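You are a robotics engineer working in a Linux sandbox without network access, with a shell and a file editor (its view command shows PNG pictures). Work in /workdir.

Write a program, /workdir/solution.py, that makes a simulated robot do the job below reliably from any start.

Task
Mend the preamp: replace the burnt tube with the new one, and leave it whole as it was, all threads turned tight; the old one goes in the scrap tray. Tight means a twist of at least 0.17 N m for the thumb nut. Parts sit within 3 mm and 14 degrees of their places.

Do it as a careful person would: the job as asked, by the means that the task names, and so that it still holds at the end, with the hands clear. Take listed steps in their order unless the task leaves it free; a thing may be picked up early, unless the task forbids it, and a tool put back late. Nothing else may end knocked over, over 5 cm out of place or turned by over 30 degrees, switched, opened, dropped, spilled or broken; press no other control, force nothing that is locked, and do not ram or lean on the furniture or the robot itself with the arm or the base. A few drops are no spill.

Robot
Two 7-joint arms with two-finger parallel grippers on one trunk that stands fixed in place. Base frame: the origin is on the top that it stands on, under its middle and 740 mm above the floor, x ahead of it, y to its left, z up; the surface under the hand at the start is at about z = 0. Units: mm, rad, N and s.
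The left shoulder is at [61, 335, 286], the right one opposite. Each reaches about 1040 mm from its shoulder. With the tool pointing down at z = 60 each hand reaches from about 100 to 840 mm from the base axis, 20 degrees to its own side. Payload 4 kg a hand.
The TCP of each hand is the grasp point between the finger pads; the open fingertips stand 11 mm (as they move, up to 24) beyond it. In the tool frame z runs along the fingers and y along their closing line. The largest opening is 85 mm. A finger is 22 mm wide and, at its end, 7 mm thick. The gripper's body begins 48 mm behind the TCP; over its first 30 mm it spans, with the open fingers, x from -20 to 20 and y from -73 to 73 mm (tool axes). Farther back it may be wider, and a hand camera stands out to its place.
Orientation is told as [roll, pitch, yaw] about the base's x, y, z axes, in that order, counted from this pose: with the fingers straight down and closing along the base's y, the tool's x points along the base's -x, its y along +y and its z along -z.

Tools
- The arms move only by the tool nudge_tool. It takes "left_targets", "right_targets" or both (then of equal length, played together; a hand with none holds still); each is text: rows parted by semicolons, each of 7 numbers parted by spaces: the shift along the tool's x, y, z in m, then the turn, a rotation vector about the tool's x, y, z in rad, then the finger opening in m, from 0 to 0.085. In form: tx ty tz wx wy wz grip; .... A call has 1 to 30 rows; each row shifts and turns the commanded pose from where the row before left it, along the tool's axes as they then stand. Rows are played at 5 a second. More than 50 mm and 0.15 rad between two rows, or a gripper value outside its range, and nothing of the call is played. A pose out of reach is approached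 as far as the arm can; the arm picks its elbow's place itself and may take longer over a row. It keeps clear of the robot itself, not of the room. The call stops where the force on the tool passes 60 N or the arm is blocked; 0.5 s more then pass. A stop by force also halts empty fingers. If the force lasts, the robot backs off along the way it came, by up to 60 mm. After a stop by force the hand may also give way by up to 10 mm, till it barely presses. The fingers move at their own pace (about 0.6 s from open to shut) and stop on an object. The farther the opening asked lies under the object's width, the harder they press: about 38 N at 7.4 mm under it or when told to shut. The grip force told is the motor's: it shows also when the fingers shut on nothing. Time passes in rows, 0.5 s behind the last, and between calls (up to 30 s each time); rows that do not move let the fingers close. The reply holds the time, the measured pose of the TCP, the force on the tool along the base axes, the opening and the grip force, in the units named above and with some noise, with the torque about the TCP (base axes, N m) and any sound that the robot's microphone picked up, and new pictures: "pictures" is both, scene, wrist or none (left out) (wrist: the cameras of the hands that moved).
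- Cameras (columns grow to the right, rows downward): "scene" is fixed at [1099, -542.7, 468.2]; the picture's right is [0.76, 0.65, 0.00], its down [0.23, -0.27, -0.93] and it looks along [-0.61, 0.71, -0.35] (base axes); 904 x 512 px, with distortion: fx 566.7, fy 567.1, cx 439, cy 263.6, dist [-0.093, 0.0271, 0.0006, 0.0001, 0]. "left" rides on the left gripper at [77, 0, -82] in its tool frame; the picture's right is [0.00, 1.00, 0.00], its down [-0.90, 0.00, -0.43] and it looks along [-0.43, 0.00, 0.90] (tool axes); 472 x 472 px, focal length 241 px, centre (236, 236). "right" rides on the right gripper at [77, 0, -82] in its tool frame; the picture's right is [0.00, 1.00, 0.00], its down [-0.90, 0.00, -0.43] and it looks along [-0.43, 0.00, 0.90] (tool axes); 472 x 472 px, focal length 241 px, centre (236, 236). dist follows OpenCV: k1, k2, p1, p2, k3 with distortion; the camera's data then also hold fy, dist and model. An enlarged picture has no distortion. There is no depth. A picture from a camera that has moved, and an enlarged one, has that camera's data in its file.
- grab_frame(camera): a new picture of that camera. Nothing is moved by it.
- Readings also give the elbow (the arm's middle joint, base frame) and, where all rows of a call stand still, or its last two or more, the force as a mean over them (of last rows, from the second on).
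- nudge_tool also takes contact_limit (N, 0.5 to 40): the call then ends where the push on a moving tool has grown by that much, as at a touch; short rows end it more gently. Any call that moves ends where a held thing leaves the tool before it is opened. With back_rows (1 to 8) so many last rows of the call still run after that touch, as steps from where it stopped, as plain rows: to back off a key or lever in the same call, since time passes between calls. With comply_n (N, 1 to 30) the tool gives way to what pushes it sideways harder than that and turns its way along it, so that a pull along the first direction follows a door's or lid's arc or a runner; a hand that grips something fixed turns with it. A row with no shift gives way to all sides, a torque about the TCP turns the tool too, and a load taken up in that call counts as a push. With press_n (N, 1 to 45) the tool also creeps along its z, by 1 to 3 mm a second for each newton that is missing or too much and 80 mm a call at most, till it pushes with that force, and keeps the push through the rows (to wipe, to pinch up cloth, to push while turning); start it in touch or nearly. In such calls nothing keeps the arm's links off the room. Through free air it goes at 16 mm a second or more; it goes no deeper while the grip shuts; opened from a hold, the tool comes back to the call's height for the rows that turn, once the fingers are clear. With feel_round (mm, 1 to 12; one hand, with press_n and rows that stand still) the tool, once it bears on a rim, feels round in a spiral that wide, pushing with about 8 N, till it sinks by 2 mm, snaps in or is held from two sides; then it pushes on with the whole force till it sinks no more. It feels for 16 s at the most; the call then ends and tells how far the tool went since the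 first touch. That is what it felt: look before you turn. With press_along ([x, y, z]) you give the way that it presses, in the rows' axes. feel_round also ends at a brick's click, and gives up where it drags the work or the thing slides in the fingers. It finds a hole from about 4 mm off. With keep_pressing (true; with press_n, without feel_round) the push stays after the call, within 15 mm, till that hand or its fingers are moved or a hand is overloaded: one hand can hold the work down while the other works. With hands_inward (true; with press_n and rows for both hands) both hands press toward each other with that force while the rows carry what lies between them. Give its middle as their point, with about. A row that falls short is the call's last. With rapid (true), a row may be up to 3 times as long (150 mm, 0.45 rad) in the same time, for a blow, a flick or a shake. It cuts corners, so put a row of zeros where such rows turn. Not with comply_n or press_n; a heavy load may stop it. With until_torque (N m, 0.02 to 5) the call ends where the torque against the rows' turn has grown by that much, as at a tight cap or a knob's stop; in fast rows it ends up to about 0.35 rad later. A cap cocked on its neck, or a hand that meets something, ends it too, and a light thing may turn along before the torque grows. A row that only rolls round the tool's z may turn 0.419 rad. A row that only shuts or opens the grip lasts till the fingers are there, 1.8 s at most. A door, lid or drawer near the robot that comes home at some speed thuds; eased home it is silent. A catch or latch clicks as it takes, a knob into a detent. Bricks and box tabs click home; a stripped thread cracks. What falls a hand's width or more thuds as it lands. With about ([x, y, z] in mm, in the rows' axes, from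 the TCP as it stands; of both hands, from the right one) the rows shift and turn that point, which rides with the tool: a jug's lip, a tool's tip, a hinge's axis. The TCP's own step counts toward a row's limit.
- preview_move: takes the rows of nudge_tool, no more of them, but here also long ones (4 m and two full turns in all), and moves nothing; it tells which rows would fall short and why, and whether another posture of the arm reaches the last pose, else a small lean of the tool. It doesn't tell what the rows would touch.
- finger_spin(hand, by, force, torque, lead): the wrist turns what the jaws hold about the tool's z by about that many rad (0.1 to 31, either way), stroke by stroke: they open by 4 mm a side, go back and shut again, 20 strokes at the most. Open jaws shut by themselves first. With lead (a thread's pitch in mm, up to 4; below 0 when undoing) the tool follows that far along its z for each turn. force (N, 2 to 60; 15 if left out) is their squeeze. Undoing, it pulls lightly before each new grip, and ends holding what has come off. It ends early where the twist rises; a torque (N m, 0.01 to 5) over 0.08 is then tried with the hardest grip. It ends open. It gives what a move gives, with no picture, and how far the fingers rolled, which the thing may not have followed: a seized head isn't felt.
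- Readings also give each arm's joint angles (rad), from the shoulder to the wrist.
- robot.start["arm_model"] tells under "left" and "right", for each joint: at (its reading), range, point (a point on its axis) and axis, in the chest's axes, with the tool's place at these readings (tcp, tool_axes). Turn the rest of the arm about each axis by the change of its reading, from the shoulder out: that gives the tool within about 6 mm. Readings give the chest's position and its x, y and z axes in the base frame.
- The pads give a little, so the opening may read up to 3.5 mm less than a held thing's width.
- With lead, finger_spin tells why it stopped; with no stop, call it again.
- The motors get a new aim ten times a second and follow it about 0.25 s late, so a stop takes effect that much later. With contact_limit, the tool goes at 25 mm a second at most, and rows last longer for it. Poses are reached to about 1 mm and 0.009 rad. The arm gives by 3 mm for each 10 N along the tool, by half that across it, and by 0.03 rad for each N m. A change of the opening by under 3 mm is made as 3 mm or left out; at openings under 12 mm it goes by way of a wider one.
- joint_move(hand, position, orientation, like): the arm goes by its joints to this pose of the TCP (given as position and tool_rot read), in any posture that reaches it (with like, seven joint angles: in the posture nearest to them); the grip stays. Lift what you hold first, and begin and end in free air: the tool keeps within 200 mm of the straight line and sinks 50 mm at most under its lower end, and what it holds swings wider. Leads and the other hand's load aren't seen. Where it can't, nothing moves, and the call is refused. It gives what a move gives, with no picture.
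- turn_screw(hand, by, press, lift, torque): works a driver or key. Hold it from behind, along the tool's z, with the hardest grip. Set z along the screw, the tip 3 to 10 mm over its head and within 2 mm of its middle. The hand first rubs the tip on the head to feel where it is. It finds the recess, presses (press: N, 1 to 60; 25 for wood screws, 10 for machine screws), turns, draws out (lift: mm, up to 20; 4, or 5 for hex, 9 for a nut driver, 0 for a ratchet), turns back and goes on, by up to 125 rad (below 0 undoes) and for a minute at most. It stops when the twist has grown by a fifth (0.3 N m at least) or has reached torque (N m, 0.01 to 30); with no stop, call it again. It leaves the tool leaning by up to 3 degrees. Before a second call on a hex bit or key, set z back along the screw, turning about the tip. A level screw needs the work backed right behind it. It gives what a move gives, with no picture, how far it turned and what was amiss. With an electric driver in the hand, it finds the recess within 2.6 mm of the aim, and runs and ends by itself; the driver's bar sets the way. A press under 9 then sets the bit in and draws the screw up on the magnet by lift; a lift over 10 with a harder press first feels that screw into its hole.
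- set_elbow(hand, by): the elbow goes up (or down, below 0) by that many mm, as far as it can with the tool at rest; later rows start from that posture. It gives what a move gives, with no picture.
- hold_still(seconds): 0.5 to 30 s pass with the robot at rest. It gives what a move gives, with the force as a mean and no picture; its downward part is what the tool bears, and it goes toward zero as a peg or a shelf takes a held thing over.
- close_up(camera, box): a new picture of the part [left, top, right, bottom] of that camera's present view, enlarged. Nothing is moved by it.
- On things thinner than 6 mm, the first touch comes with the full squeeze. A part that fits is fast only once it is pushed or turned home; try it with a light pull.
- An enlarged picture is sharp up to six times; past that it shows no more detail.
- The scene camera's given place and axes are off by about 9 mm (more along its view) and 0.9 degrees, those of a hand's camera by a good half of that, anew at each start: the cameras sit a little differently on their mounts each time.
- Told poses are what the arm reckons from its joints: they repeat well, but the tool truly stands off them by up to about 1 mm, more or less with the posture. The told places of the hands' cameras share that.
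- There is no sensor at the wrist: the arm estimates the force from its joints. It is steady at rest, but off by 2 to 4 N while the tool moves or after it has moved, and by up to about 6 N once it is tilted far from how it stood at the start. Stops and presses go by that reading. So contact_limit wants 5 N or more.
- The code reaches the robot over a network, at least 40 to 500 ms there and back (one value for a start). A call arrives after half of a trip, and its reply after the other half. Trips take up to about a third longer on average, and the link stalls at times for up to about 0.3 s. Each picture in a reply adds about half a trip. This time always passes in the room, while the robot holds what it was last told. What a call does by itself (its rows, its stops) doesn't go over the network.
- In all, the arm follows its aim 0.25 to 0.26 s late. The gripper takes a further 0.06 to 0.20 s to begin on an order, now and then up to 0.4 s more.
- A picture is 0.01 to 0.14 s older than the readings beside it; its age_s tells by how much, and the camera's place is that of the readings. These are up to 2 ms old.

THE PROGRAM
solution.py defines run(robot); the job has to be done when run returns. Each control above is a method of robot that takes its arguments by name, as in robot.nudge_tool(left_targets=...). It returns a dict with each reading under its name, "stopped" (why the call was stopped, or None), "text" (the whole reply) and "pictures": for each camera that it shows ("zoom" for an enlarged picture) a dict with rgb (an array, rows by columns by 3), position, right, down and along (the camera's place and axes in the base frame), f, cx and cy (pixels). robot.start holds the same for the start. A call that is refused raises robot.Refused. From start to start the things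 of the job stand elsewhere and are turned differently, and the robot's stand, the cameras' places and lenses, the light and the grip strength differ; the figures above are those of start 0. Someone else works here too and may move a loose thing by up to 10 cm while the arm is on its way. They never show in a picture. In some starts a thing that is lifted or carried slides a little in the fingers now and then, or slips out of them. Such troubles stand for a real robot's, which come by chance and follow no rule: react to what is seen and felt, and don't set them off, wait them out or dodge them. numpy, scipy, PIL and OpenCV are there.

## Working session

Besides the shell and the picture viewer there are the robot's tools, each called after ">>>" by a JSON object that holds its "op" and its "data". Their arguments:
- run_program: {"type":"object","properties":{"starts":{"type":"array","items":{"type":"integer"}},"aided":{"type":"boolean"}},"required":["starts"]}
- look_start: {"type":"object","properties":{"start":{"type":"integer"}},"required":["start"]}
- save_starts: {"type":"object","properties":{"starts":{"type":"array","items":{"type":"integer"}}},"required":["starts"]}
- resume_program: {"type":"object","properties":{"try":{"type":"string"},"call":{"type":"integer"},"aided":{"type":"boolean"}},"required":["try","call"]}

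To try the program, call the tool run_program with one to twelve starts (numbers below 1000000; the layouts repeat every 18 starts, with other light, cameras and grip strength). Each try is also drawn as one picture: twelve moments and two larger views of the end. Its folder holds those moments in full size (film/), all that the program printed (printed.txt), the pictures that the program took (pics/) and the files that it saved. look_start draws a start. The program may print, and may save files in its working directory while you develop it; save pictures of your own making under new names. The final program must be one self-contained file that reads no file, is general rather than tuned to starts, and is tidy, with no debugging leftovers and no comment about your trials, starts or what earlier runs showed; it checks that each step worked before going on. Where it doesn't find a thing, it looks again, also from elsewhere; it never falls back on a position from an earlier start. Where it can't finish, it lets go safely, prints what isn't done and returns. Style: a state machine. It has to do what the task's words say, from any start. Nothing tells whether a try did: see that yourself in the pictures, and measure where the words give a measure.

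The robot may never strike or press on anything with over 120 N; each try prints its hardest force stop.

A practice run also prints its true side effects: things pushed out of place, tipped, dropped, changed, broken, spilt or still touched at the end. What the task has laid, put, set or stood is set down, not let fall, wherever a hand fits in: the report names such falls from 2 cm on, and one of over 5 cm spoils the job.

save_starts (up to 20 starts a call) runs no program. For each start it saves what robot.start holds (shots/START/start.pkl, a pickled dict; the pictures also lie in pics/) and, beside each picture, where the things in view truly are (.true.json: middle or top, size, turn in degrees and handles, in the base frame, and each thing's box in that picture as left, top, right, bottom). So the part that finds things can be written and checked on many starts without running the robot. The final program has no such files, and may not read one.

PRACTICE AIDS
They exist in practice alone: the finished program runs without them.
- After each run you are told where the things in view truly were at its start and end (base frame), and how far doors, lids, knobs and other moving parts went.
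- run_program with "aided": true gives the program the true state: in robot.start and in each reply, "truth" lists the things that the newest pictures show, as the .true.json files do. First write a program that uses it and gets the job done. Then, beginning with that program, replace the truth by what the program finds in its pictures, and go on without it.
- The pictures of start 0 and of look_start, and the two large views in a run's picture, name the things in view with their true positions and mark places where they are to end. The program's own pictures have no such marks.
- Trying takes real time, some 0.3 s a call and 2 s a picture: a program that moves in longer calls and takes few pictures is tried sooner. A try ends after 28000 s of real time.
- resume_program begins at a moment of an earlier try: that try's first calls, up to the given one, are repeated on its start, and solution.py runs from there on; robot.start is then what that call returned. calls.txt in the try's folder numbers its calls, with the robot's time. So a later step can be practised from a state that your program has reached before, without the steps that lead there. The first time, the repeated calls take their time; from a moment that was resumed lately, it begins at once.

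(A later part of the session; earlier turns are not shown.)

>>> {"op": "run_program", "data": {"starts": [120,121,122,123,124,125,126,127,128,129,130,131]}}

```text
start 120: the program ran to its end; ended at 923 s after 298 calls; force stops 0; side effects: none; picture: runs/058_start120/film.png
truly, at the start (base frame, mm): tube cage middle [505.0, 60.0, 106.0], turned 90.0 degrees; tube middle [505.0, 35.0, 96.0], turned 90.0 degrees; tube middle [454.0, -102.0, 24.0], turned -58.0 degrees; thumb nut middle [505.0, -34.0, 73.0], turned 90.0 degrees; thumb nut middle [505.0, 154.0, 73.0], turned 90.0 degrees; burnt tube middle [505.0, 85.0, 96.0], turned 90.0 degrees; scrap tray top [510.0, 275.0, 13.0], turned 90.0 degrees; scrap tray middle [510.0, 275.0, 20.0], turned 90.0 degrees; tube preamp middle [477.0, 60.0, 61.0], turned 90.0 degrees
truly, at the end (base frame, mm): tube cage middle [505.0, 61.0, 106.0], turned 90.0 degrees; tube middle [505.0, 36.0, 96.0], turned 90.0 degrees; tube middle [505.0, 86.0, 96.0], turned 91.0 degrees; thumb nut middle [504.0, -33.0, 73.0], turned -140.0 degrees; thumb nut middle [505.0, 155.0, 73.0], turned -117.0 degrees; burnt tube middle [509.0, 274.0, 28.0], turned -86.0 degrees; scrap tray top [510.0, 275.0, 13.0], turned 90.0 degrees; scrap tray middle [510.0, 275.0, 20.0], turned 90.0 degrees; teal band shirt middle [301.0, 631.0, 35.0], its own corners (two of the hem, then the upper outer ends) [[241.0, 607.0, 1.0], [292.0, 654.0, 1.0], [407.0, 620.0, 1.0], [326.0, 592.0, 1.0]], the middle of its top edge [317.0, 610.0, 77.0], 17% lying open
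The preamp is mended.

start 121: the program ran to its end; ended at 946 s after 304 calls; force stops 0; side effects: none; picture: runs/058_start121/film.png
truly, at the start (base frame, mm): tube cage middle [505.0, 60.0, 106.0], turned 90.0 degrees; tube middle [505.0, 35.0, 96.0], turned 90.0 degrees; tube middle [414.0, -157.0, 24.0], turned -33.0 degrees; thumb nut middle [505.0, -34.0, 73.0], turned 90.0 degrees; thumb nut middle [505.0, 154.0, 73.0], turned 90.0 degrees; burnt tube middle [505.0, 85.0, 96.0], turned 90.0 degrees; scrap tray top [510.0, 275.0, 13.0], turned 90.0 degrees; preamp leaflet middle [200.0, 68.0, 133.0], turned 90.0 degrees; tube preamp middle [477.0, 60.0, 61.0], turned 90.0 degrees; scrap tray middle [510.0, 275.0, 20.0], turned 90.0 degrees; brown work board middle [510.0, 70.0, 13.0], turned 90.0 degrees
truly, at the end (base frame, mm): tube cage middle [505.0, 60.0, 106.0], turned 90.0 degrees; tube middle [504.0, 36.0, 96.0], turned 90.0 degrees; tube middle [505.0, 86.0, 96.0], turned 90.0 degrees; thumb nut middle [504.0, -33.0, 73.0], turned 144.0 degrees; thumb nut middle [505.0, 155.0, 73.0], turned 91.0 degrees; burnt tube middle [509.0, 278.0, 28.0], turned -81.0 degrees; scrap tray top [510.0, 275.0, 13.0], turned 90.0 degrees; scrap tray middle [510.0, 275.0, 20.0], turned 90.0 degrees; teal band shirt middle [301.0, 631.0, 35.0], its own corners (two of the hem, then the upper outer ends) [[241.0, 607.0, 1.0], [292.0, 654.0, 1.0], [407.0, 620.0, 1.0], [326.0, 592.0, 1.0]], the middle of its top edge [317.0, 610.0, 77.0], 17% lying open
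The preamp is mended.

start 122: the program ran to its end; ended at 1034 s after 352 calls; force stops 0; side effects: none; picture: runs/058_start122/film.png
truly, at the start (base frame, mm): tube cage middle [555.0, 10.0, 106.0], turned 90.0 degrees; tube middle [555.0, -15.0, 96.0], turned 90.0 degrees; tube middle [504.0, -214.0, 24.0], turned 151.0 degrees; thumb nut middle [555.0, -84.0, 73.0], turned 90.0 degrees; thumb nut middle [555.0, 104.0, 73.0], turned 90.0 degrees; burnt tube middle [555.0, 35.0, 96.0], turned 90.0 degrees; scrap tray top [560.0, 225.0, 13.0], turned 90.0 degrees; scrap tray middle [560.0, 225.0, 20.0], turned 90.0 degrees; tube preamp middle [527.0, 10.0, 61.0], turned 90.0 degrees; preamp leaflet middle [250.0, 20.0, 133.0], turned 90.0 degrees; brown work board middle [560.0, 20.0, 13.0], turned 90.0 degrees
truly, at the end (base frame, mm): tube cage middle [556.0, 11.0, 106.0], turned 90.0 degrees; tube middle [555.0, -15.0, 96.0], turned 90.0 degrees; tube middle [556.0, 35.0, 96.0], turned 91.0 degrees; thumb nut middle [555.0, -84.0, 73.0], turned 0.0 degrees; thumb nut middle [556.0, 104.0, 73.0], turned -64.0 degrees; burnt tube middle [566.0, 218.0, 28.0], turned -92.0 degrees; scrap tray top [560.0, 225.0, 13.0], turned 90.0 degrees; teal band shirt middle [351.0, 581.0, 35.0], its own corners (two of the hem, then the upper outer ends) [[291.0, 557.0, 1.0], [342.0, 604.0, 1.0], [457.0, 570.0, 1.0], [376.0, 542.0, 1.0]], the middle of its top edge [367.0, 560.0, 77.0], 17% lying open; scrap tray middle [560.0, 225.0, 20.0], turned 90.0 degrees
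The preamp is mended.

start 123: the program ran to its end; ended at 1022 s after 319 calls; force stops 0; side effects: none; picture: runs/058_start123/film.png
truly, at the start (base frame, mm): tube cage middle [505.0, 10.0, 106.0], turned 90.0 degrees; tube middle [505.0, -15.0, 96.0], turned 90.0 degrees; tube middle [554.0, -276.0, 19.0], turned -85.0 degrees; thumb nut middle [505.0, -84.0, 73.0], turned 90.0 degrees; thumb nut middle [505.0, 104.0, 73.0], turned 90.0 degrees; burnt tube middle [505.0, 35.0, 96.0], turned 90.0 degrees; scrap tray top [510.0, 225.0, 13.0], turned 90.0 degrees; tube preamp middle [477.0, 10.0, 61.0], turned 90.0 degrees; brown work board middle [510.0, 20.0, 13.0], turned 90.0 degrees; preamp leaflet middle [200.0, 20.0, 133.0], turned 90.0 degrees
truly, at the end (base frame, mm): tube cage middle [506.0, 11.0, 106.0], turned 90.0 degrees; tube middle [505.0, -15.0, 96.0], turned 90.0 degrees; tube middle [505.0, 35.0, 96.0], turned 88.0 degrees; thumb nut middle [505.0, -84.0, 73.0], turned -77.0 degrees; thumb nut middle [505.0, 104.0, 73.0], turned 13.0 degrees; burnt tube middle [510.0, 225.0, 28.0], turned -87.0 degrees; scrap tray top [510.0, 225.0, 13.0], turned 90.0 degrees; teal band shirt middle [301.0, 581.0, 35.0], its own corners (two of the hem, then the upper outer ends) [[241.0, 557.0, 1.0], [291.0, 604.0, 1.0], [407.0, 571.0, 1.0], [325.0, 542.0, 1.0]], the middle of its top edge [317.0, 560.0, 77.0], 17% lying open; scrap tray middle [510.0, 225.0, 20.0], turned 90.0 degrees
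The preamp is mended.

start 124: the program ran to its end; ended at 983 s after 314 calls; force stops 0; side effects: none; picture: runs/058_start124/film.png
truly, at the start (base frame, mm): tube cage middle [555.0, 10.0, 106.0], turned 90.0 degrees; tube middle [555.0, -15.0, 96.0], turned 90.0 degrees; tube middle [472.0, -225.0, 24.0], turned 49.0 degrees; thumb nut middle [555.0, -84.0, 73.0], turned 90.0 degrees; thumb nut middle [555.0, 104.0, 73.0], turned 90.0 degrees; burnt tube middle [555.0, 35.0, 96.0], turned 90.0 degrees; scrap tray top [552.0, 202.0, 13.0], turned -87.0 degrees; preamp leaflet middle [250.0, 20.0, 133.0], turned 90.0 degrees; tube preamp middle [527.0, 10.0, 61.0], turned 90.0 degrees
truly, at the end (base frame, mm): tube cage middle [555.0, 11.0, 106.0], turned 90.0 degrees; tube middle [555.0, -15.0, 96.0], turned 90.0 degrees; tube middle [555.0, 35.0, 96.0], turned 90.0 degrees; thumb nut middle [555.0, -84.0, 73.0], turned 1.0 degrees; thumb nut middle [555.0, 104.0, 73.0], turned -52.0 degrees; burnt tube middle [549.0, 202.0, 28.0], turned -75.0 degrees; scrap tray top [551.0, 202.0, 13.0], turned -87.0 degrees; teal band shirt middle [351.0, 581.0, 35.0], its own corners (two of the hem, then the upper outer ends) [[291.0, 557.0, 1.0], [342.0, 604.0, 1.0], [457.0, 570.0, 1.0], [376.0, 542.0, 1.0]], the middle of its top edge [367.0, 560.0, 77.0], 17% lying open; scrap tray middle [551.0, 202.0, 20.0], turned -87.0 degrees
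The preamp is mended.

start 125: the program ran to its end; ended at 1041 s after 312 calls; force stops 0; side effects: none; picture: runs/058_start125/film.png
truly, at the start (base frame, mm): tube cage middle [456.0, 46.0, 106.0], turned 135.0 degrees; tube middle [474.0, 28.0, 96.0], turned 135.0 degrees; tube middle [686.0, -161.0, 15.0], turned -46.0 degrees; thumb nut middle [523.0, -21.0, 73.0], turned 135.0 degrees; thumb nut middle [390.0, 112.0, 73.0], turned 135.0 degrees; burnt tube middle [438.0, 64.0, 96.0], turned 135.0 degrees; scrap tray top [308.0, 202.0, 13.0], turned 135.0 degrees; preamp leaflet middle [234.0, -162.0, 133.0], turned 135.0 degrees; tube preamp middle [436.0, 26.0, 61.0], turned 135.0 degrees; scrap tray middle [308.0, 202.0, 20.0], turned 135.0 degrees; brown work board middle [453.0, 57.0, 13.0], turned 135.0 degrees
truly, at the end (base frame, mm): tube cage middle [457.0, 45.0, 106.0], turned 135.0 degrees; tube middle [474.0, 28.0, 96.0], turned 135.0 degrees; tube middle [439.0, 64.0, 96.0], turned 136.0 degrees; thumb nut middle [523.0, -20.0, 73.0], turned -31.0 degrees; thumb nut middle [390.0, 112.0, 73.0], turned -77.0 degrees; burnt tube middle [307.0, 204.0, 28.0], turned -42.0 degrees
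take_cage: the cage is no longer where it was seen
The preamp is mended.

start 126: the program ran to its end; ended at 1077 s after 329 calls; force stops 0; side effects: none; picture: runs/058_start126/film.png
truly, at the start (base frame, mm): tube cage middle [555.0, 10.0, 106.0], turned 90.0 degrees; tube middle [555.0, -15.0, 96.0], turned 90.0 degrees; tube middle [584.0, -240.0, 24.0], turned -90.0 degrees; thumb nut middle [555.0, -84.0, 73.0], turned 90.0 degrees; thumb nut middle [555.0, 104.0, 73.0], turned 90.0 degrees; burnt tube middle [555.0, 35.0, 96.0], turned 90.0 degrees; scrap tray top [560.0, 225.0, 13.0], turned 90.0 degrees; scrap tray middle [560.0, 225.0, 20.0], turned 90.0 degrees; tube preamp middle [527.0, 10.0, 61.0], turned 90.0 degrees; preamp leaflet middle [250.0, 20.0, 133.0], turned 90.0 degrees; brown work board middle [560.0, 20.0, 13.0], turned 90.0 degrees
truly, at the end (base frame, mm): tube cage middle [555.0, 11.0, 106.0], turned 90.0 degrees; tube middle [555.0, -15.0, 96.0], turned 90.0 degrees; tube middle [555.0, 35.0, 96.0], turned 92.0 degrees; thumb nut middle [555.0, -84.0, 73.0], turned -12.0 degrees; thumb nut middle [555.0, 104.0, 73.0], turned 26.0 degrees; burnt tube middle [563.0, 225.0, 28.0], turned -93.0 degrees; scrap tray top [559.0, 225.0, 13.0], turned 90.0 degrees; teal band shirt middle [351.0, 581.0, 35.0], its own corners (two of the hem, then the upper outer ends) [[291.0, 557.0, 1.0], [341.0, 604.0, 1.0], [457.0, 571.0, 1.0], [375.0, 542.0, 1.0]], the middle of its top edge [367.0, 560.0, 77.0], 17% lying open; scrap tray middle [559.0, 225.0, 20.0], turned 90.0 degrees
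The preamp is mended.

start 127: the program ran to its end; ended at 1014 s after 315 calls; force stops 0; side effects: none; picture: runs/058_start127/film.png
truly, at the start (base frame, mm): tube cage middle [555.0, 60.0, 106.0], turned 90.0 degrees; tube middle [555.0, 35.0, 96.0], turned 90.0 degrees; tube middle [599.0, -233.0, 19.0], turned -156.0 degrees; thumb nut middle [555.0, -34.0, 73.0], turned 90.0 degrees; thumb nut middle [555.0, 154.0, 73.0], turned 90.0 degrees; burnt tube middle [555.0, 85.0, 96.0], turned 90.0 degrees; scrap tray top [560.0, 275.0, 13.0], turned 90.0 degrees; preamp leaflet middle [250.0, 70.0, 133.0], turned 90.0 degrees; tube preamp middle [527.0, 60.0, 61.0], turned 90.0 degrees; scrap tray middle [560.0, 275.0, 20.0], turned 90.0 degrees; brown work board middle [560.0, 70.0, 13.0], turned 90.0 degrees
truly, at the end (base frame, mm): tube cage middle [556.0, 61.0, 106.0], turned 90.0 degrees; tube middle [555.0, 36.0, 96.0], turned 90.0 degrees; tube middle [555.0, 86.0, 96.0], turned 90.0 degrees; thumb nut middle [555.0, -33.0, 73.0], turned -134.0 degrees; thumb nut middle [555.0, 155.0, 73.0], turned 161.0 degrees; burnt tube middle [561.0, 275.0, 28.0], turned -93.0 degrees; scrap tray top [560.0, 275.0, 13.0], turned 90.0 degrees; teal band shirt middle [351.0, 631.0, 35.0], its own corners (two of the hem, then the upper outer ends) [[291.0, 607.0, 1.0], [342.0, 654.0, 1.0], [457.0, 620.0, 1.0], [376.0, 592.0, 1.0]], the middle of its top edge [367.0, 610.0, 77.0], 17% lying open; scrap tray middle [560.0, 275.0, 20.0], turned 90.0 degrees
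The preamp is mended.

start 128: the program ran to its end; ended at 1031 s after 351 calls; force stops 0; side effects: none; picture: runs/058_start128/film.png
truly, at the start (base frame, mm): tube cage middle [555.0, 10.0, 106.0], turned 90.0 degrees; tube middle [555.0, -15.0, 96.0], turned 90.0 degrees; tube middle [522.0, -169.0, 24.0], turned -12.0 degrees; thumb nut middle [555.0, -84.0, 73.0], turned 90.0 degrees; thumb nut middle [555.0, 104.0, 73.0], turned 90.0 degrees; burnt tube middle [555.0, 35.0, 96.0], turned 90.0 degrees; scrap tray top [560.0, 225.0, 13.0], turned 90.0 degrees; preamp leaflet middle [250.0, 20.0, 133.0], turned 90.0 degrees; tube preamp middle [527.0, 10.0, 61.0], turned 90.0 degrees; brown work board middle [560.0, 20.0, 13.0], turned 90.0 degrees
truly, at the end (base frame, mm): tube cage middle [556.0, 10.0, 106.0], turned 90.0 degrees; tube middle [555.0, -15.0, 96.0], turned 90.0 degrees; tube middle [555.0, 35.0, 96.0], turned 88.0 degrees; thumb nut middle [555.0, -84.0, 73.0], turned -4.0 degrees; thumb nut middle [556.0, 104.0, 73.0], turned -48.0 degrees; burnt tube middle [564.0, 226.0, 28.0], turned -92.0 degrees; scrap tray top [560.0, 225.0, 13.0], turned 90.0 degrees; teal band shirt middle [351.0, 581.0, 35.0], its own corners (two of the hem, then the upper outer ends) [[291.0, 557.0, 1.0], [341.0, 604.0, 1.0], [457.0, 571.0, 1.0], [375.0, 542.0, 1.0]], the middle of its top edge [367.0, 560.0, 77.0], 17% lying open; scrap tray middle [560.0, 225.0, 20.0], turned 90.0 degrees
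The preamp is mended.

start 129: the program ran to its end; ended at 978 s after 325 calls; force stops 0; side effects: none; picture: runs/058_start129/film.png
truly, at the start (base frame, mm): tube cage middle [555.0, 10.0, 106.0], turned 90.0 degrees; tube middle [555.0, -15.0, 96.0], turned 90.0 degrees; tube middle [463.0, -213.0, 24.0], turned -141.0 degrees; thumb nut middle [555.0, -84.0, 73.0], turned 90.0 degrees; thumb nut middle [555.0, 104.0, 73.0], turned 90.0 degrees; burnt tube middle [555.0, 35.0, 96.0], turned 90.0 degrees; scrap tray top [560.0, 225.0, 13.0], turned 90.0 degrees; tube preamp middle [527.0, 10.0, 61.0], turned 90.0 degrees; preamp leaflet middle [250.0, 20.0, 133.0], turned 90.0 degrees; brown work board middle [560.0, 20.0, 13.0], turned 90.0 degrees
truly, at the end (base frame, mm): tube cage middle [554.0, 11.0, 106.0], turned 90.0 degrees; tube middle [554.0, -15.0, 96.0], turned 90.0 degrees; tube middle [554.0, 35.0, 96.0], turned 88.0 degrees; thumb nut middle [554.0, -84.0, 73.0], turned 149.0 degrees; thumb nut middle [554.0, 104.0, 73.0], turned -58.0 degrees; burnt tube middle [563.0, 225.0, 28.0], turned -91.0 degrees; scrap tray top [559.0, 225.0, 13.0], turned 90.0 degrees; teal band shirt middle [351.0, 581.0, 35.0], its own corners (two of the hem, then the upper outer ends) [[291.0, 557.0, 1.0], [342.0, 604.0, 1.0], [457.0, 570.0, 1.0], [376.0, 542.0, 1.0]], the middle of its top edge [367.0, 560.0, 77.0], 17% lying open; scrap tray middle [559.0, 225.0, 20.0], turned 90.0 degrees
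The preamp is mended.

start 130: the program ran to its end; ended at 981 s after 328 calls; force stops 0; side effects: none; picture: runs/058_start130/film.png
truly, at the start (base frame, mm): tube cage middle [555.0, -40.0, 106.0], turned 90.0 degrees; tube middle [555.0, -65.0, 96.0], turned 90.0 degrees; tube middle [507.0, -346.0, 15.0], turned -96.0 degrees; thumb nut middle [555.0, -134.0, 73.0], turned 90.0 degrees; thumb nut middle [555.0, 54.0, 73.0], turned 90.0 degrees; burnt tube middle [555.0, -15.0, 96.0], turned 90.0 degrees; scrap tray top [560.0, 175.0, 13.0], turned 90.0 degrees; tube preamp middle [527.0, -40.0, 61.0], turned 90.0 degrees; preamp leaflet middle [250.0, -30.0, 133.0], turned 90.0 degrees; brown work board middle [560.0, -30.0, 13.0], turned 90.0 degrees
truly, at the end (base frame, mm): tube cage middle [556.0, -40.0, 106.0], turned 90.0 degrees; tube middle [555.0, -65.0, 96.0], turned 90.0 degrees; tube middle [556.0, -15.0, 96.0], turned 89.0 degrees; thumb nut middle [555.0, -134.0, 73.0], turned -4.0 degrees; thumb nut middle [556.0, 54.0, 73.0], turned -113.0 degrees; burnt tube middle [562.0, 174.0, 28.0], turned -93.0 degrees; scrap tray top [560.0, 175.0, 13.0], turned 90.0 degrees; teal band shirt middle [351.0, 531.0, 35.0], its own corners (two of the hem, then the upper outer ends) [[291.0, 507.0, 1.0], [342.0, 554.0, 1.0], [457.0, 520.0, 1.0], [376.0, 492.0, 1.0]], the middle of its top edge [367.0, 510.0, 77.0], 17% lying open
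The preamp is mended.

start 131: the program ran to its end; ended at 993 s after 305 calls; force stops 0; side effects: none; picture: runs/058_start131/film.png
truly, at the start (base frame, mm): tube cage middle [456.0, 46.0, 106.0], turned 135.0 degrees; tube middle [474.0, 28.0, 96.0], turned 135.0 degrees; tube middle [731.0, -154.0, 15.0], turned 170.0 degrees; thumb nut middle [523.0, -21.0, 73.0], turned 135.0 degrees; thumb nut middle [390.0, 112.0, 73.0], turned 135.0 degrees; burnt tube middle [438.0, 64.0, 96.0], turned 135.0 degrees; scrap tray top [308.0, 202.0, 13.0], turned 135.0 degrees; preamp leaflet middle [234.0, -162.0, 133.0], turned 135.0 degrees; scrap tray middle [308.0, 202.0, 20.0], turned 135.0 degrees; tube preamp middle [436.0, 26.0, 61.0], turned 135.0 degrees; brown work board middle [453.0, 57.0, 13.0], turned 135.0 degrees
truly, at the end (base frame, mm): tube cage middle [456.0, 47.0, 106.0], turned 135.0 degrees; tube middle [474.0, 29.0, 96.0], turned 135.0 degrees; tube middle [439.0, 65.0, 96.0], turned 137.0 degrees; thumb nut middle [523.0, -20.0, 73.0], turned -166.0 degrees; thumb nut middle [390.0, 113.0, 73.0], turned -20.0 degrees; burnt tube middle [308.0, 202.0, 28.0], turned -43.0 degrees; scrap tray top [308.0, 202.0, 13.0], turned 135.0 degrees
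The preamp is mended.
```

```bash
cd /workdir/dev; cat summ.py; python3 summ.py 058 0.55 | cut -c1-170 | head -60; for r in ../runs/058_*; do echo -n "$r spins: "; grep "finger_spin" $r/trace.txt | sed 's/.*| //' | cut -c1-60 | awk '{print ($0 ~ /torque asked/) ? "T" : ($0 ~ /twist/) ? "t" : "."}' | tr -d '\n'; echo; done
```

```text
import sys,glob,re
for d in sorted(glob.glob('/workdir/runs/%s_*'%sys.argv[1]), key=lambda d:int(d.split('start')[-1])):
    L=open(d+'/log.txt').read().split('\n'); print('==',d.split('/')[-1]); state=''
    for l in L:
        if re.match(r'c\d',l): state=l
        m=re.match(r'\s+fit\d+ v\S+ (\S+) ([\d.]+)',l)
        low=m and float(m.group(2))<(float(sys.argv[2]) if len(sys.argv)>2 else 0.0)
        odd=re.match(r'\s+c\d',l) and not re.search(r'HEARD (snap|pop)\b.*|touch$|torque asked for',l)
        if '!!' in l or 'SLID' in l or low or odd or 'Error' in l or 'line ' in l: print('  [%s]'%state[:32],l.strip()[:170])
    e=L[-2]; print('  ',e[:16], 'ALL' if e.count('tight')==2 and 'scrapped' in e and 'fitted' in e and e.count('plugged')==2 else e[16:])
== 058_start120
   end c298 t923 [( ALL
== 058_start121
  [c145 t434 scrap_old_tube left] fit038 v031 recognise:burnt_tube 0.29 [-0.4  1.5  5.8] [-2.4 -0.6  0. ]
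   end c304 t946 [( ALL
== 058_start122
  [c40 t80 set_down right] fit008 v013 see_load:new_tube 0.77 [-4.4 -0.5  7.5] [ 0.3 -7.8 -0.5] SLID
   end c352 t1034 [ ALL
== 058_start123
   end c319 t1022 [ ALL
== 058_start124
   end c314 t983 [( ALL
== 058_start125
  [c179 t560 take_cage] fit042 v036 take_cage:cage 0.13 [-0.75 -0.07 -1.37]
  [c179 t560 take_cage] !! c183 the cage is no longer where it was seen
   end c312 t1041 [ ALL
== 058_start126
  [c199 t604 take_cage] fit048 v041 see_load:cage 0.82 [ 0.3 -0.6 20.5] [ 0.4  0.3 -0.5] SLID
   end c329 t1077 [ ALL
== 058_start127
  [c146 t456 scrap_old_tube right] fit034 v028 scrap_old_tube:scrap_tray 0.41 [-2.97 -6.93  0.66]
  [c146 t456 scrap_old_tube right] fit036 v031 see_load:burnt_tube 0.71 [5.2 0.3 0.1] [-0.2 -0.   0.1] SLID
   end c315 t1014 [ ALL
== 058_start128
  [c167 t478 scrap_old_tube right] fit038 v032 scrap_old_tube:scrap_tray 0.53 [-1.45  1.29  0.01]
  [c167 t478 scrap_old_tube right] fit040 v035 see_load:burnt_tube 0.76 [ 6.7 -0.2 -0. ] [ 0.2  2.9 -0.1] SLID
  [c167 t478 scrap_old_tube right] fit041 v037 recognise:burnt_tube 0.50 [-2.2 -0.3 -5.9] [ 2.6 -2.5  0. ]
  [c167 t478 scrap_old_tube right] fit042 v038 recognise:burnt_tube 0.37 [-0.2 -0.1 -0.8] [-0.4  0.3  0. ]
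   end c351 t1031 [ ALL
== 058_start129
  [c149 t440 scrap_old_tube right] fit034 v028 scrap_old_tube:scrap_tray 0.50 [-3.77  0.58 -0.84]
   end c325 t978 [( ALL
== 058_start130
  [c160 t457 scrap_old_tube right] fit038 v032 see_load:burnt_tube 0.82 [ 3.4  0.5 -2.5] [-0.3 -0.1  0.2] SLID
   end c328 t981 [( ALL
== 058_start131
   end c305 t993 [( ALL
../runs/058_start120 spins: ....
../runs/058_start121 spins: .....
../runs/058_start122 spins: .....
../runs/058_start123 spins: .....
../runs/058_start124 spins: ....
../runs/058_start125 spins: .....
../runs/058_start126 spins: .....
../runs/058_start127 spins: ......
../runs/058_start128 spins: .....
../runs/058_start129 spins: .....
../runs/058_start130 spins: .....
../runs/058_start131 spins: ......
```

```bash
cd /workdir/dev; cat build.sh; wc -l geometry.py vision.py things.py arm.py bench.py job.py hooks.py; cat geometry.py vision.py
```

```text
#!/bin/bash
# build.sh final | build.sh dev [resume.pkl] [experiment.py]
cd /workdir/dev
cat geometry.py vision.py things.py arm.py bench.py job.py > ../solution.py
if [ "$1" != final ]; then echo "RESUME = '$2'" >> ../solution.py; cat hooks.py $3 >> ../solution.py; fi
python3 -m py_compile ../solution.py && rm -rf ../__pycache__
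  157 geometry.py
  273 vision.py
  322 things.py
  249 arm.py
  290 bench.py
  643 job.py
  113 hooks.py
 2047 total
import collections
import functools
import itertools
import math
import re

import cv2
import numpy as np
from scipy.ndimage import map_coordinates
from scipy.spatial.transform import Rotation

UP = np.array([0.0, 0.0, 1.0])
DOWN = np.diag([-1.0, 1.0, -1.0])


def vec(*values):
    return np.array(values, float)


def unit(v):
    return np.asarray(v, float) / np.linalg.norm(v)


def turn(rotvec):
    return Rotation.from_rotvec(rotvec).as_matrix()


def rotvec(matrix):
    return Rotation.from_matrix(matrix).as_rotvec()


def yawed(angle):
    return turn([0.0, 0.0, angle])


def heading(angle):
    return vec(math.cos(angle), math.sin(angle), 0.0)


def bearing(v):
    return math.atan2(v[1], v[0])


def wrap(angle):
    return (angle + math.pi) % (2 * math.pi) - math.pi


def at_height(p, z):
    return vec(p[0], p[1], z)


def axes(x, z):
    """The frame with this z axis whose x axis is nearest to x."""
    z = unit(z)
    x = unit(x - np.dot(x, z) * z)
    return np.column_stack([x, np.cross(z, x), z])


def hand_down(camera_bearing):
    """The tool pointing down, with its camera standing out toward this bearing."""
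    return axes(heading(camera_bearing), -UP)


class Frame:
    """A place and three axes."""

    def __init__(self, p, R):
        self.p, self.R = np.array(p, float), R

    def __call__(self, *point):
        return self.p + self.R @ vec(*point)

    def out(self, points):
        return self.p + np.asarray(points, float) @ self.R.T

    def into(self, points):
        return (np.asarray(points, float) - self.p) @ self.R

    def __matmul__(self, other):
        return Frame(self.out(other.p), self.R @ other.R)

    def inverse(self):
        return Frame(-self.p @ self.R, self.R.T)

    def lifted(self, height):
        return Frame(self.p + height * UP, self.R)

    def moved(self, shift, spin=(0.0, 0.0, 0.0)):
        return Frame(self(*shift), self.R @ turn(spin))

    @property
    def yaw(self):
        return bearing(self.R[:, 0])


def level(x, y, z, yaw):
    return Frame(vec(x, y, z), yawed(yaw))


ORIGIN = level(0, 0, 0, 0)


def near_by(frame, distance, first_bearing=0.0):
    """The frame, and six more shifted level from it in opposite pairs."""
    shifts = [distance * heading(first_bearing + k * math.pi / 3) for k in (0, 3, 1, 4, 2, 5)]
    return [frame] + [Frame(frame.p + shift, frame.R) for shift in shifts]


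class Box:
    def __init__(self, frame, low, high):
        self.frame, self.low, self.high = frame, vec(*low), vec(*high)

    def distance(self, points):
        """Signed distance of points from the box."""
        local = self.frame.into(points)
        gap = np.maximum(self.low - local, local - self.high)
        return np.linalg.norm(np.maximum(gap, 0), axis=-1) + np.minimum(gap.max(axis=-1), 0)

    def points(self, pitch):
        """A lattice of points over the box."""
        spans = [np.linspace(a, b, 2 + int((b - a) / pitch)) for a, b in zip(self.low, self.high)]
        return self.frame.out(np.stack(np.meshgrid(*spans), axis=-1).reshape(-1, 3))

    def hides(self, eye, points, margin=0.0):
        """Which points lie behind the box as seen from the eye."""
        start = self.frame.into(eye)
        ray = self.frame.into(points) - start + 1e-9
        a, b = (self.low - margin - start) / ray, (self.high + margin - start) / ray
        enter, leave = np.minimum(a, b).max(axis=-1), np.maximum(a, b).min(axis=-1)
        return (enter < leave) & (enter < 1) & (leave > 0)


def finger_length(opening):
    """How far the fingertips stand beyond the TCP."""
    return float(np.interp(opening, [0, 25, 50, 70, 85], [24.0, 23.5, 20.5, 16.0, 11.0]))


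def gripper_boxes(tool, opening):
    half, tip = opening / 2, finger_length(opening)
    boxes = [Box(tool, (-38, -45, -300), (38, 45, -75)), Box(tool, (-20, -40, -80), (20, 40, -47))]
    for near, far, width, back, front in ((half, half + 7.5, 11, tip - 38, tip),
                                          (half, half + 13, 8, tip - 38, tip - 9),
                                          (half, half + 22, 14, tip - 55, tip - 30),
                                          (12, 52 + half / 2, 20, -80, tip - 54)):
        boxes += [Box(tool, (-width, near, back), (width, far, front)),
                  Box(tool, (-width, -far, back), (width, -near, front))]
    return boxes


@functools.lru_cache(maxsize=None)
def hand_points(opening):
    """Points all over the gripper, its camera and its fittings, in the tool's frame."""
    body, palm, *fingers = gripper_boxes(ORIGIN, opening)
    fittings = [Box(ORIGIN, (62, -18, -112), (98, 18, -72)), Box(ORIGIN, (-58, -22, -128), (-38, 22, -78)),
                Box(ORIGIN, (38, -35, -180), (85, 35, -145))]
    return np.vstack([box.points(45.0) for box in [body] + fittings] + [box.points(14.0) for box in fingers[:4]]
                     + [box.points(25.0) for box in fingers[4:] + [palm]])


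# ---------------------------------------------------------------- pictures and edge fitting

CAMERA_AT = vec(77.0, 0.0, -82.0)
CAMERA_AXES = axes(vec(0.0, 1.0, 0.0), vec(-0.4305, 0.0, 0.9026))
BRIGHT, DARK, ANY = unit([1, 1, 1]), unit([-1, -1, -1]), np.zeros(3)
RED, COOL = unit([0.85, -0.45, -0.15]), vec(-2.0, 0.0, 2.0)

# Middle and spread of each paint in log brightness, warmth and redness.
PALETTE = {"brown": [(4.65, 0.48, 0.16), (0.45, 0.13, 0.08)],
           "wood": [(5.05, 0.50, -0.11), (0.40, 0.15, 0.08)],
           "cream": [(5.30, 0.12, -0.04), (0.28, 0.11, 0.07)],
           "white": [(5.58, 0.03, -0.02), (0.08, 0.10, 0.07)],
           "grey": [(4.55, 0.08, 0.02), (0.28, 0.14, 0.08)],
           "black": [(3.75, 0.02, 0.02), (0.40, 0.16, 0.10)],
           "red": [(4.85, 0.76, 0.60), (0.45, 0.25, 0.18)],
           "brass": [(5.05, 1.05, -0.42), (0.45, 0.35, 0.20)]}


class View:
    """A hand camera's picture, placed by the tool's pose and the camera's mount."""

    def __init__(self, picture, tool, opening, mount, gain):
        self.image = picture["rgb"].astype(np.float32)
        self.f, self.centre = picture["f"], vec(picture["cx"], picture["cy"]) - 0.5
        self.tool, self.gripper, self.gain, self.blurs = tool, gripper_boxes(tool, opening), gain, {}
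        self.place(mount)

    def place(self, mount):
        self.camera = Frame(self.tool(*(CAMERA_AT + mount[:3])),
                            self.tool.R @ turn(mount[3:]) @ CAMERA_AXES)
        self.eye = self.camera.p

    def project(self, points):
        local = self.camera.into(points)
        return self.centre + self.f * local[..., :2] / np.maximum(local[..., 2:], 1.0)

    def scale(self, point):
        """Pixels for each millimetre at a point."""
        return self.f / max(self.camera.into(point)[2], 1.0)

    def on_level(self, pixel, z):
        ray = self.camera.R @ np.append((pixel - self.centre) / self.f, 1.0)
        return self.eye + ray * (z - self.eye[2]) / ray[2]

    def shows(self, points, boxes=(), margin=1.5):
        pixels = self.project(points)
        seen = ((pixels > 2) & (pixels < vec(*self.image.shape[1::-1]) - 3)).all(axis=-1)
        seen &= self.camera.into(points)[..., 2] > 20
        for box in self.gripper + list(boxes):
            seen &= ~box.hides(self.eye, points, margin)
        return seen

    def blurred(self, sigma):
        sigma = round(sigma, 1)
        if sigma not in self.blurs:
            self.blurs[sigma] = cv2.GaussianBlur(self.image, (0, 0), sigma)
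        return self.blurs[sigma]

    def colours(self, points, sigma=0.7):
        return sample(self.blurred(sigma), self.project(points))


def sample(image, pixels):
    """Interpolated values of an image at an array of (column, row) places."""
    flat = pixels.reshape(-1, 2)
    planes = [map_coordinates(plane, flat.T[::-1], order=1, mode="nearest")
              for plane in np.moveaxis(np.atleast_3d(image), 2, 0)]
    return np.stack(planes, axis=-1).reshape(pixels.shape[:-1] + (-1,))


class Edges:
    """Model edge points, each with its piece of the edge and a direction toward the inner side."""

    def __init__(self, points, along, inward, contrast, seen=True):
        self.points = points
        self.along, self.inward, self.contrast = (np.broadcast_to(a, points.shape)
                                                  for a in (along, inward, contrast))
        self.seen = np.broadcast_to(seen, len(points)).copy()

    @staticmethod
    def joined(*parts):
        return Edges(*(np.concatenate([getattr(part, name) for part in parts])
                       for name in ("points", "along", "inward", "contrast", "seen")))

    def behind(self, view, boxes):
        """Drops the points that these boxes hide."""
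        sight = view.eye - self.points
        lifted = self.points + 3.0 * sight / np.linalg.norm(sight, axis=1, keepdims=True)
        for box in boxes:
            self.seen &= ~box.hides(view.eye, lifted, 0.7)
        return self

    def normals(self, view):
        """Their places in a picture, and the unit normals that point to the inner side there."""
        pixels = view.project(self.points)
        along = view.project(self.points + 0.1 * self.along) - pixels
        normals = along[:, ::-1] * vec(-1, 1) / (np.linalg.norm(along, axis=1, keepdims=True) + 1e-9)
        side = ((view.project(self.points + 0.1 * self.inward) - pixels) * normals).sum(axis=1)
        return pixels, normals * np.where(side < 0, -1, 1)[:, None]


def segment(a, b, inner, contrast, count, seen=True):
    share = (np.arange(count)[:, None] + 1) / (count + 1)
    return Edges(a + share * (b - a), (b - a) / count, unit(inner - (a + b) / 2), contrast, seen)


def ring(frame, radius, height, contrast, count=40):
    """A circle round a frame's z axis."""
    angle = np.arange(count) * 2 * math.pi / count
    radial = np.outer(np.cos(angle), frame.R[:, 0]) + np.outer(np.sin(angle), frame.R[:, 1])
    along = np.cross(frame.R[:, 2], radial) * radius * angle[1]
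    return Edges(frame(0, 0, height) + radius * radial, along, -radial, contrast)


def rim(view, frame, radius, height, end, contrast, count=40):
    """The part of a cylinder's upper (end=1) or lower (-1) rim that lies on its silhouette."""
    edges = ring(frame, radius, height, contrast, count)
    sight = edges.points - view.eye
    wall_seen = (sight * edges.inward).sum(axis=1) > 0
    face_seen = end * (sight @ frame.R[:, 2]) < 0
    edges.seen &= wall_seen != face_seen
    edges.inward = edges.inward - end * frame.R[:, 2]
    return edges


def flanks(view, frame, radius, low, high, contrast, count=8):
    """The two straight sides of a cylinder's silhouette."""
    eye = frame.into(view.eye)
    spread = math.acos(min(radius / math.hypot(*eye[:2]), 1.0))
    parts = []
    for angle in (bearing(eye) - spread, bearing(eye) + spread):
        x, y, _ = radius * heading(angle)
        parts.append(segment(frame(x, y, low), frame(x, y, high), frame(0, 0, (low + high) / 2), contrast, count))
    return Edges.joined(*parts)


def dome(view, frame, radius, height, contrast, count=24):
    """The silhouette of a half ball on a frame's z axis."""
    sight = frame(0, 0, height) - view.eye
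    share = radius ** 2 / (sight @ sight)
    facing = Frame(frame(0, 0, height) - share * sight, axes(frame.R @ vec(0.1, 0.2, 1.0), sight))
    edges = ring(facing, radius * math.sqrt(max(1 - share, 0.01)), 0.0, contrast, count)
    edges.seen &= frame.into(edges.points)[:, 2] > height
    return edges


def rectangle(frame, low, high, height, contrast, pitch=10.0, inset=0.0):
    """A level outline; inset leaves out rounded corners."""
    corners = [frame(x, y, height) for x, y in (low, (high[0], low[1]), high, (low[0], high[1]))]
    parts = []
    for a, b in zip(corners, corners[1:] + corners[:1]):
        cut = inset * unit(b - a)
        count = max(1, round(np.linalg.norm(b - a) / pitch + 0.01))
        parts.append(segment(a + cut, b - cut, np.mean(corners, axis=0), contrast, count))
    return Edges.joined(*parts)


def silhouette(view, box, contrast, pitch=10.0):
    """The edges of a box that part a seen face from an unseen one."""
    eye, corners = box.frame.into(view.eye), (box.low, box.high)
    middle = box.frame.out((box.low + box.high) / 2)
    facing = (eye < box.low, eye > box.high)
    parts = []
    for k, i, j in ((0, 1, 2), (1, 2, 0), (2, 0, 1)):
        for s, t in ((0, 0), (0, 1), (1, 0), (1, 1)):
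            ends = np.array(corners)
            ends[:, i], ends[:, j] = corners[s][i], corners[t][j]
            count = max(1, round((box.high[k] - box.low[k]) / pitch + 0.01))
            parts.append(segment(*box.frame.out(ends), middle, contrast, count, facing[s][i] != facing[t][j]))
    return Edges.joined(*parts)


def edge_offsets(view, edges, reach):
    """For each model point: its pixel, its normal, the way to the best edge on it, and that edge's step."""
    pixels, normals = edges.normals(view)
    reach = max(reach * view.scale(edges.points.mean(axis=0)), 2.0)
    pace = max(reach / 12, 0.35)
    sigma = max(pace, view.f / 1100, 0.6)
    offsets = np.arange(-math.ceil(reach / pace) - 2, math.ceil(reach / pace) + 3) * pace
    lines = pixels[:, None] + offsets[:, None] * normals[:, None]
    image, aside = view.blurred(sigma), 2 * sigma * normals[:, None, ::-1] * vec(-1, 1)
    profile = sum(sample(image, lines + k * aside) for k in (-1, 0, 1)) / 3
    slope = np.gradient(profile, axis=1) / pace * 2.5 * math.hypot(sigma, 0.8)
    step = np.where(edges.contrast.any(axis=1)[:, None], (slope * edges.contrast[:, None]).sum(axis=2),
                    np.linalg.norm(slope, axis=2))
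    peak = (step[:, 1:-1] >= step[:, :-2]) & (step[:, 1:-1] > step[:, 2:])
    merit = peak * np.sqrt(np.clip(step[:, 1:-1], 0, None)) * np.exp(-(offsets[1:-1] / reach) ** 2)
    best, rows = merit.argmax(axis=1) + 1, np.arange(len(pixels))
    before, top, after = (step[rows, best + k] for k in (-1, 0, 1))
    fine = np.clip(0.5 * (after - before) / np.maximum(2 * top - before - after, 1e-6), -0.5, 0.5)
    seen = edges.seen & view.shows(edges.points)
    return pixels, normals, offsets[best] + fine * pace, top * (merit.max(axis=1) > 0), seen, reach


def fit(views, outline, guess, spread, reaches, least_step=10.0):
    """Draws a model's outline onto the pictures' edges; gives its parameters and the share that fits."""
    guess, spread = np.array(guess, float), np.array(spread, float)
    state, share = np.zeros(len(guess)), 0.0
    for reach in reaches:
        slopes, misses, weights, bands = [], [], [], []
        for view in views:
            edges = outline(guess + state * spread, view)
            pixels, normals, miss, step, seen, band = edge_offsets(view, edges, reach)
            columns = [((view.project(outline(guess + (state + nudge) * spread, view).points) - pixels)
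                        * normals).sum(axis=1) / 1e-3 for nudge in np.eye(len(guess)) * 1e-3]
            slopes.append(np.column_stack(columns)[seen])
            misses.append(miss[seen])
            weights.append(np.clip(step[seen] / least_step - 0.5, 0, 1))
            bands.append(np.full(seen.sum(), band))
        slopes, misses, weights, bands = map(np.concatenate, (slopes, misses, weights, bands))
        if len(misses) < 12:
            return guess, 0.0
        change = np.zeros(len(guess))
        for width in (1.0, 0.6, 0.4, 0.3, 0.3):
            left = misses - slopes @ change
            trust = weights / (1 + (left / (width * bands)) ** 2) ** 2 / (0.5 * bands) ** 2
            change = np.linalg.solve(slopes.T @ (trust[:, None] * slopes) + np.eye(len(guess)),
                                     slopes.T @ (trust * misses) - state)
        state += change
        share = float(np.mean(weights * (abs(misses - slopes @ change) < 0.5 * bands)))
    return guess + state * spread, share


def support(view, edges, reach, least_step=10.0):
    """How many pixels of an outline the picture bears out, less a share of those it does not."""
    pixels, _, miss, step, seen, band = edge_offsets(view, edges, reach)
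    lengths = np.linalg.norm(view.project(edges.points + edges.along) - pixels, axis=1)
    borne = np.clip(step / least_step / 2, 0, 1) * (abs(miss) < 0.5 * band)
    return float((lengths * (borne - 0.35))[seen].sum())


def paints(colours):
    """How likely each colour is each paint of the palette, along a new last axis."""
    red, green, blue = np.moveaxis(np.log(colours + 15), -1, 0)
    shade = np.stack([(red + green + blue) / 3, red - blue, red - 2 * green + blue], axis=-1)
    centres, spreads = np.moveaxis(np.array(list(PALETTE.values())), 1, 0)
    odds = np.exp(-0.5 * (((shade[..., None, :] - centres) / spreads) ** 2).sum(axis=-1)) + 1e-5
    return odds / odds.sum(axis=-1, keepdims=True)


def likeness(chances, names):
    """From -1 to 1: whether these are the named paints, or with "not" in front any others."""
    names = names.split()
    value = 2 * chances[..., [name in names for name in PALETTE]].sum(axis=-1) - 1
    return -value if names[0] == "not" else value


def search(views, patches, middle, radius, pitch, yaws, boxes=(), count=3):
    """Level frames near a place at which a pattern of painted patches best matches, best first."""
    inner = math.ceil(radius / pitch)
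    margin = math.ceil(max(np.hypot(*points.T[:2]).max() for points, _ in patches) / pitch) + 1
    span = np.arange(-inner - margin, inner + margin + 1) * pitch
    grid = np.stack(np.meshgrid(middle[0] + span, middle[1] + span, [0.0], indexing="ij"), axis=-1)[:, :, 0]
    size, scores = 2 * inner + 1, np.zeros((len(yaws), 2 * inner + 1, 2 * inner + 1))
    for points, names in patches:
        plane, total, number = grid + points[0, 2] * UP, 0.0, 0
        for view in views:
            blur = max(0.5, 0.35 * pitch * view.scale(at_height(middle, points[0, 2])))
            seen = view.shows(plane, boxes)
            total, number = total + seen * likeness(paints(view.gain * view.colours(plane, blur)), names), number + seen
        match = total / np.maximum(number, 1) / len(points) / len(patches)
        for score, yaw in zip(scores, yaws):
            for i, j, _ in np.round(points @ yawed(yaw).T / pitch).astype(int) + margin:
                score += match[i:i + size, j:j + size]
    found = []
    for _ in range(count):
        k, i, j = np.unravel_index(scores.argmax(), scores.shape)
        found.append((level(*grid[i + margin, j + margin], yaws[k]), float(scores[k, i, j])))
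        near = margin // 2 + 1
        scores[:, max(i - near, 0):i + near + 1, max(j - near, 0):j + near + 1] = -1
    return found
```

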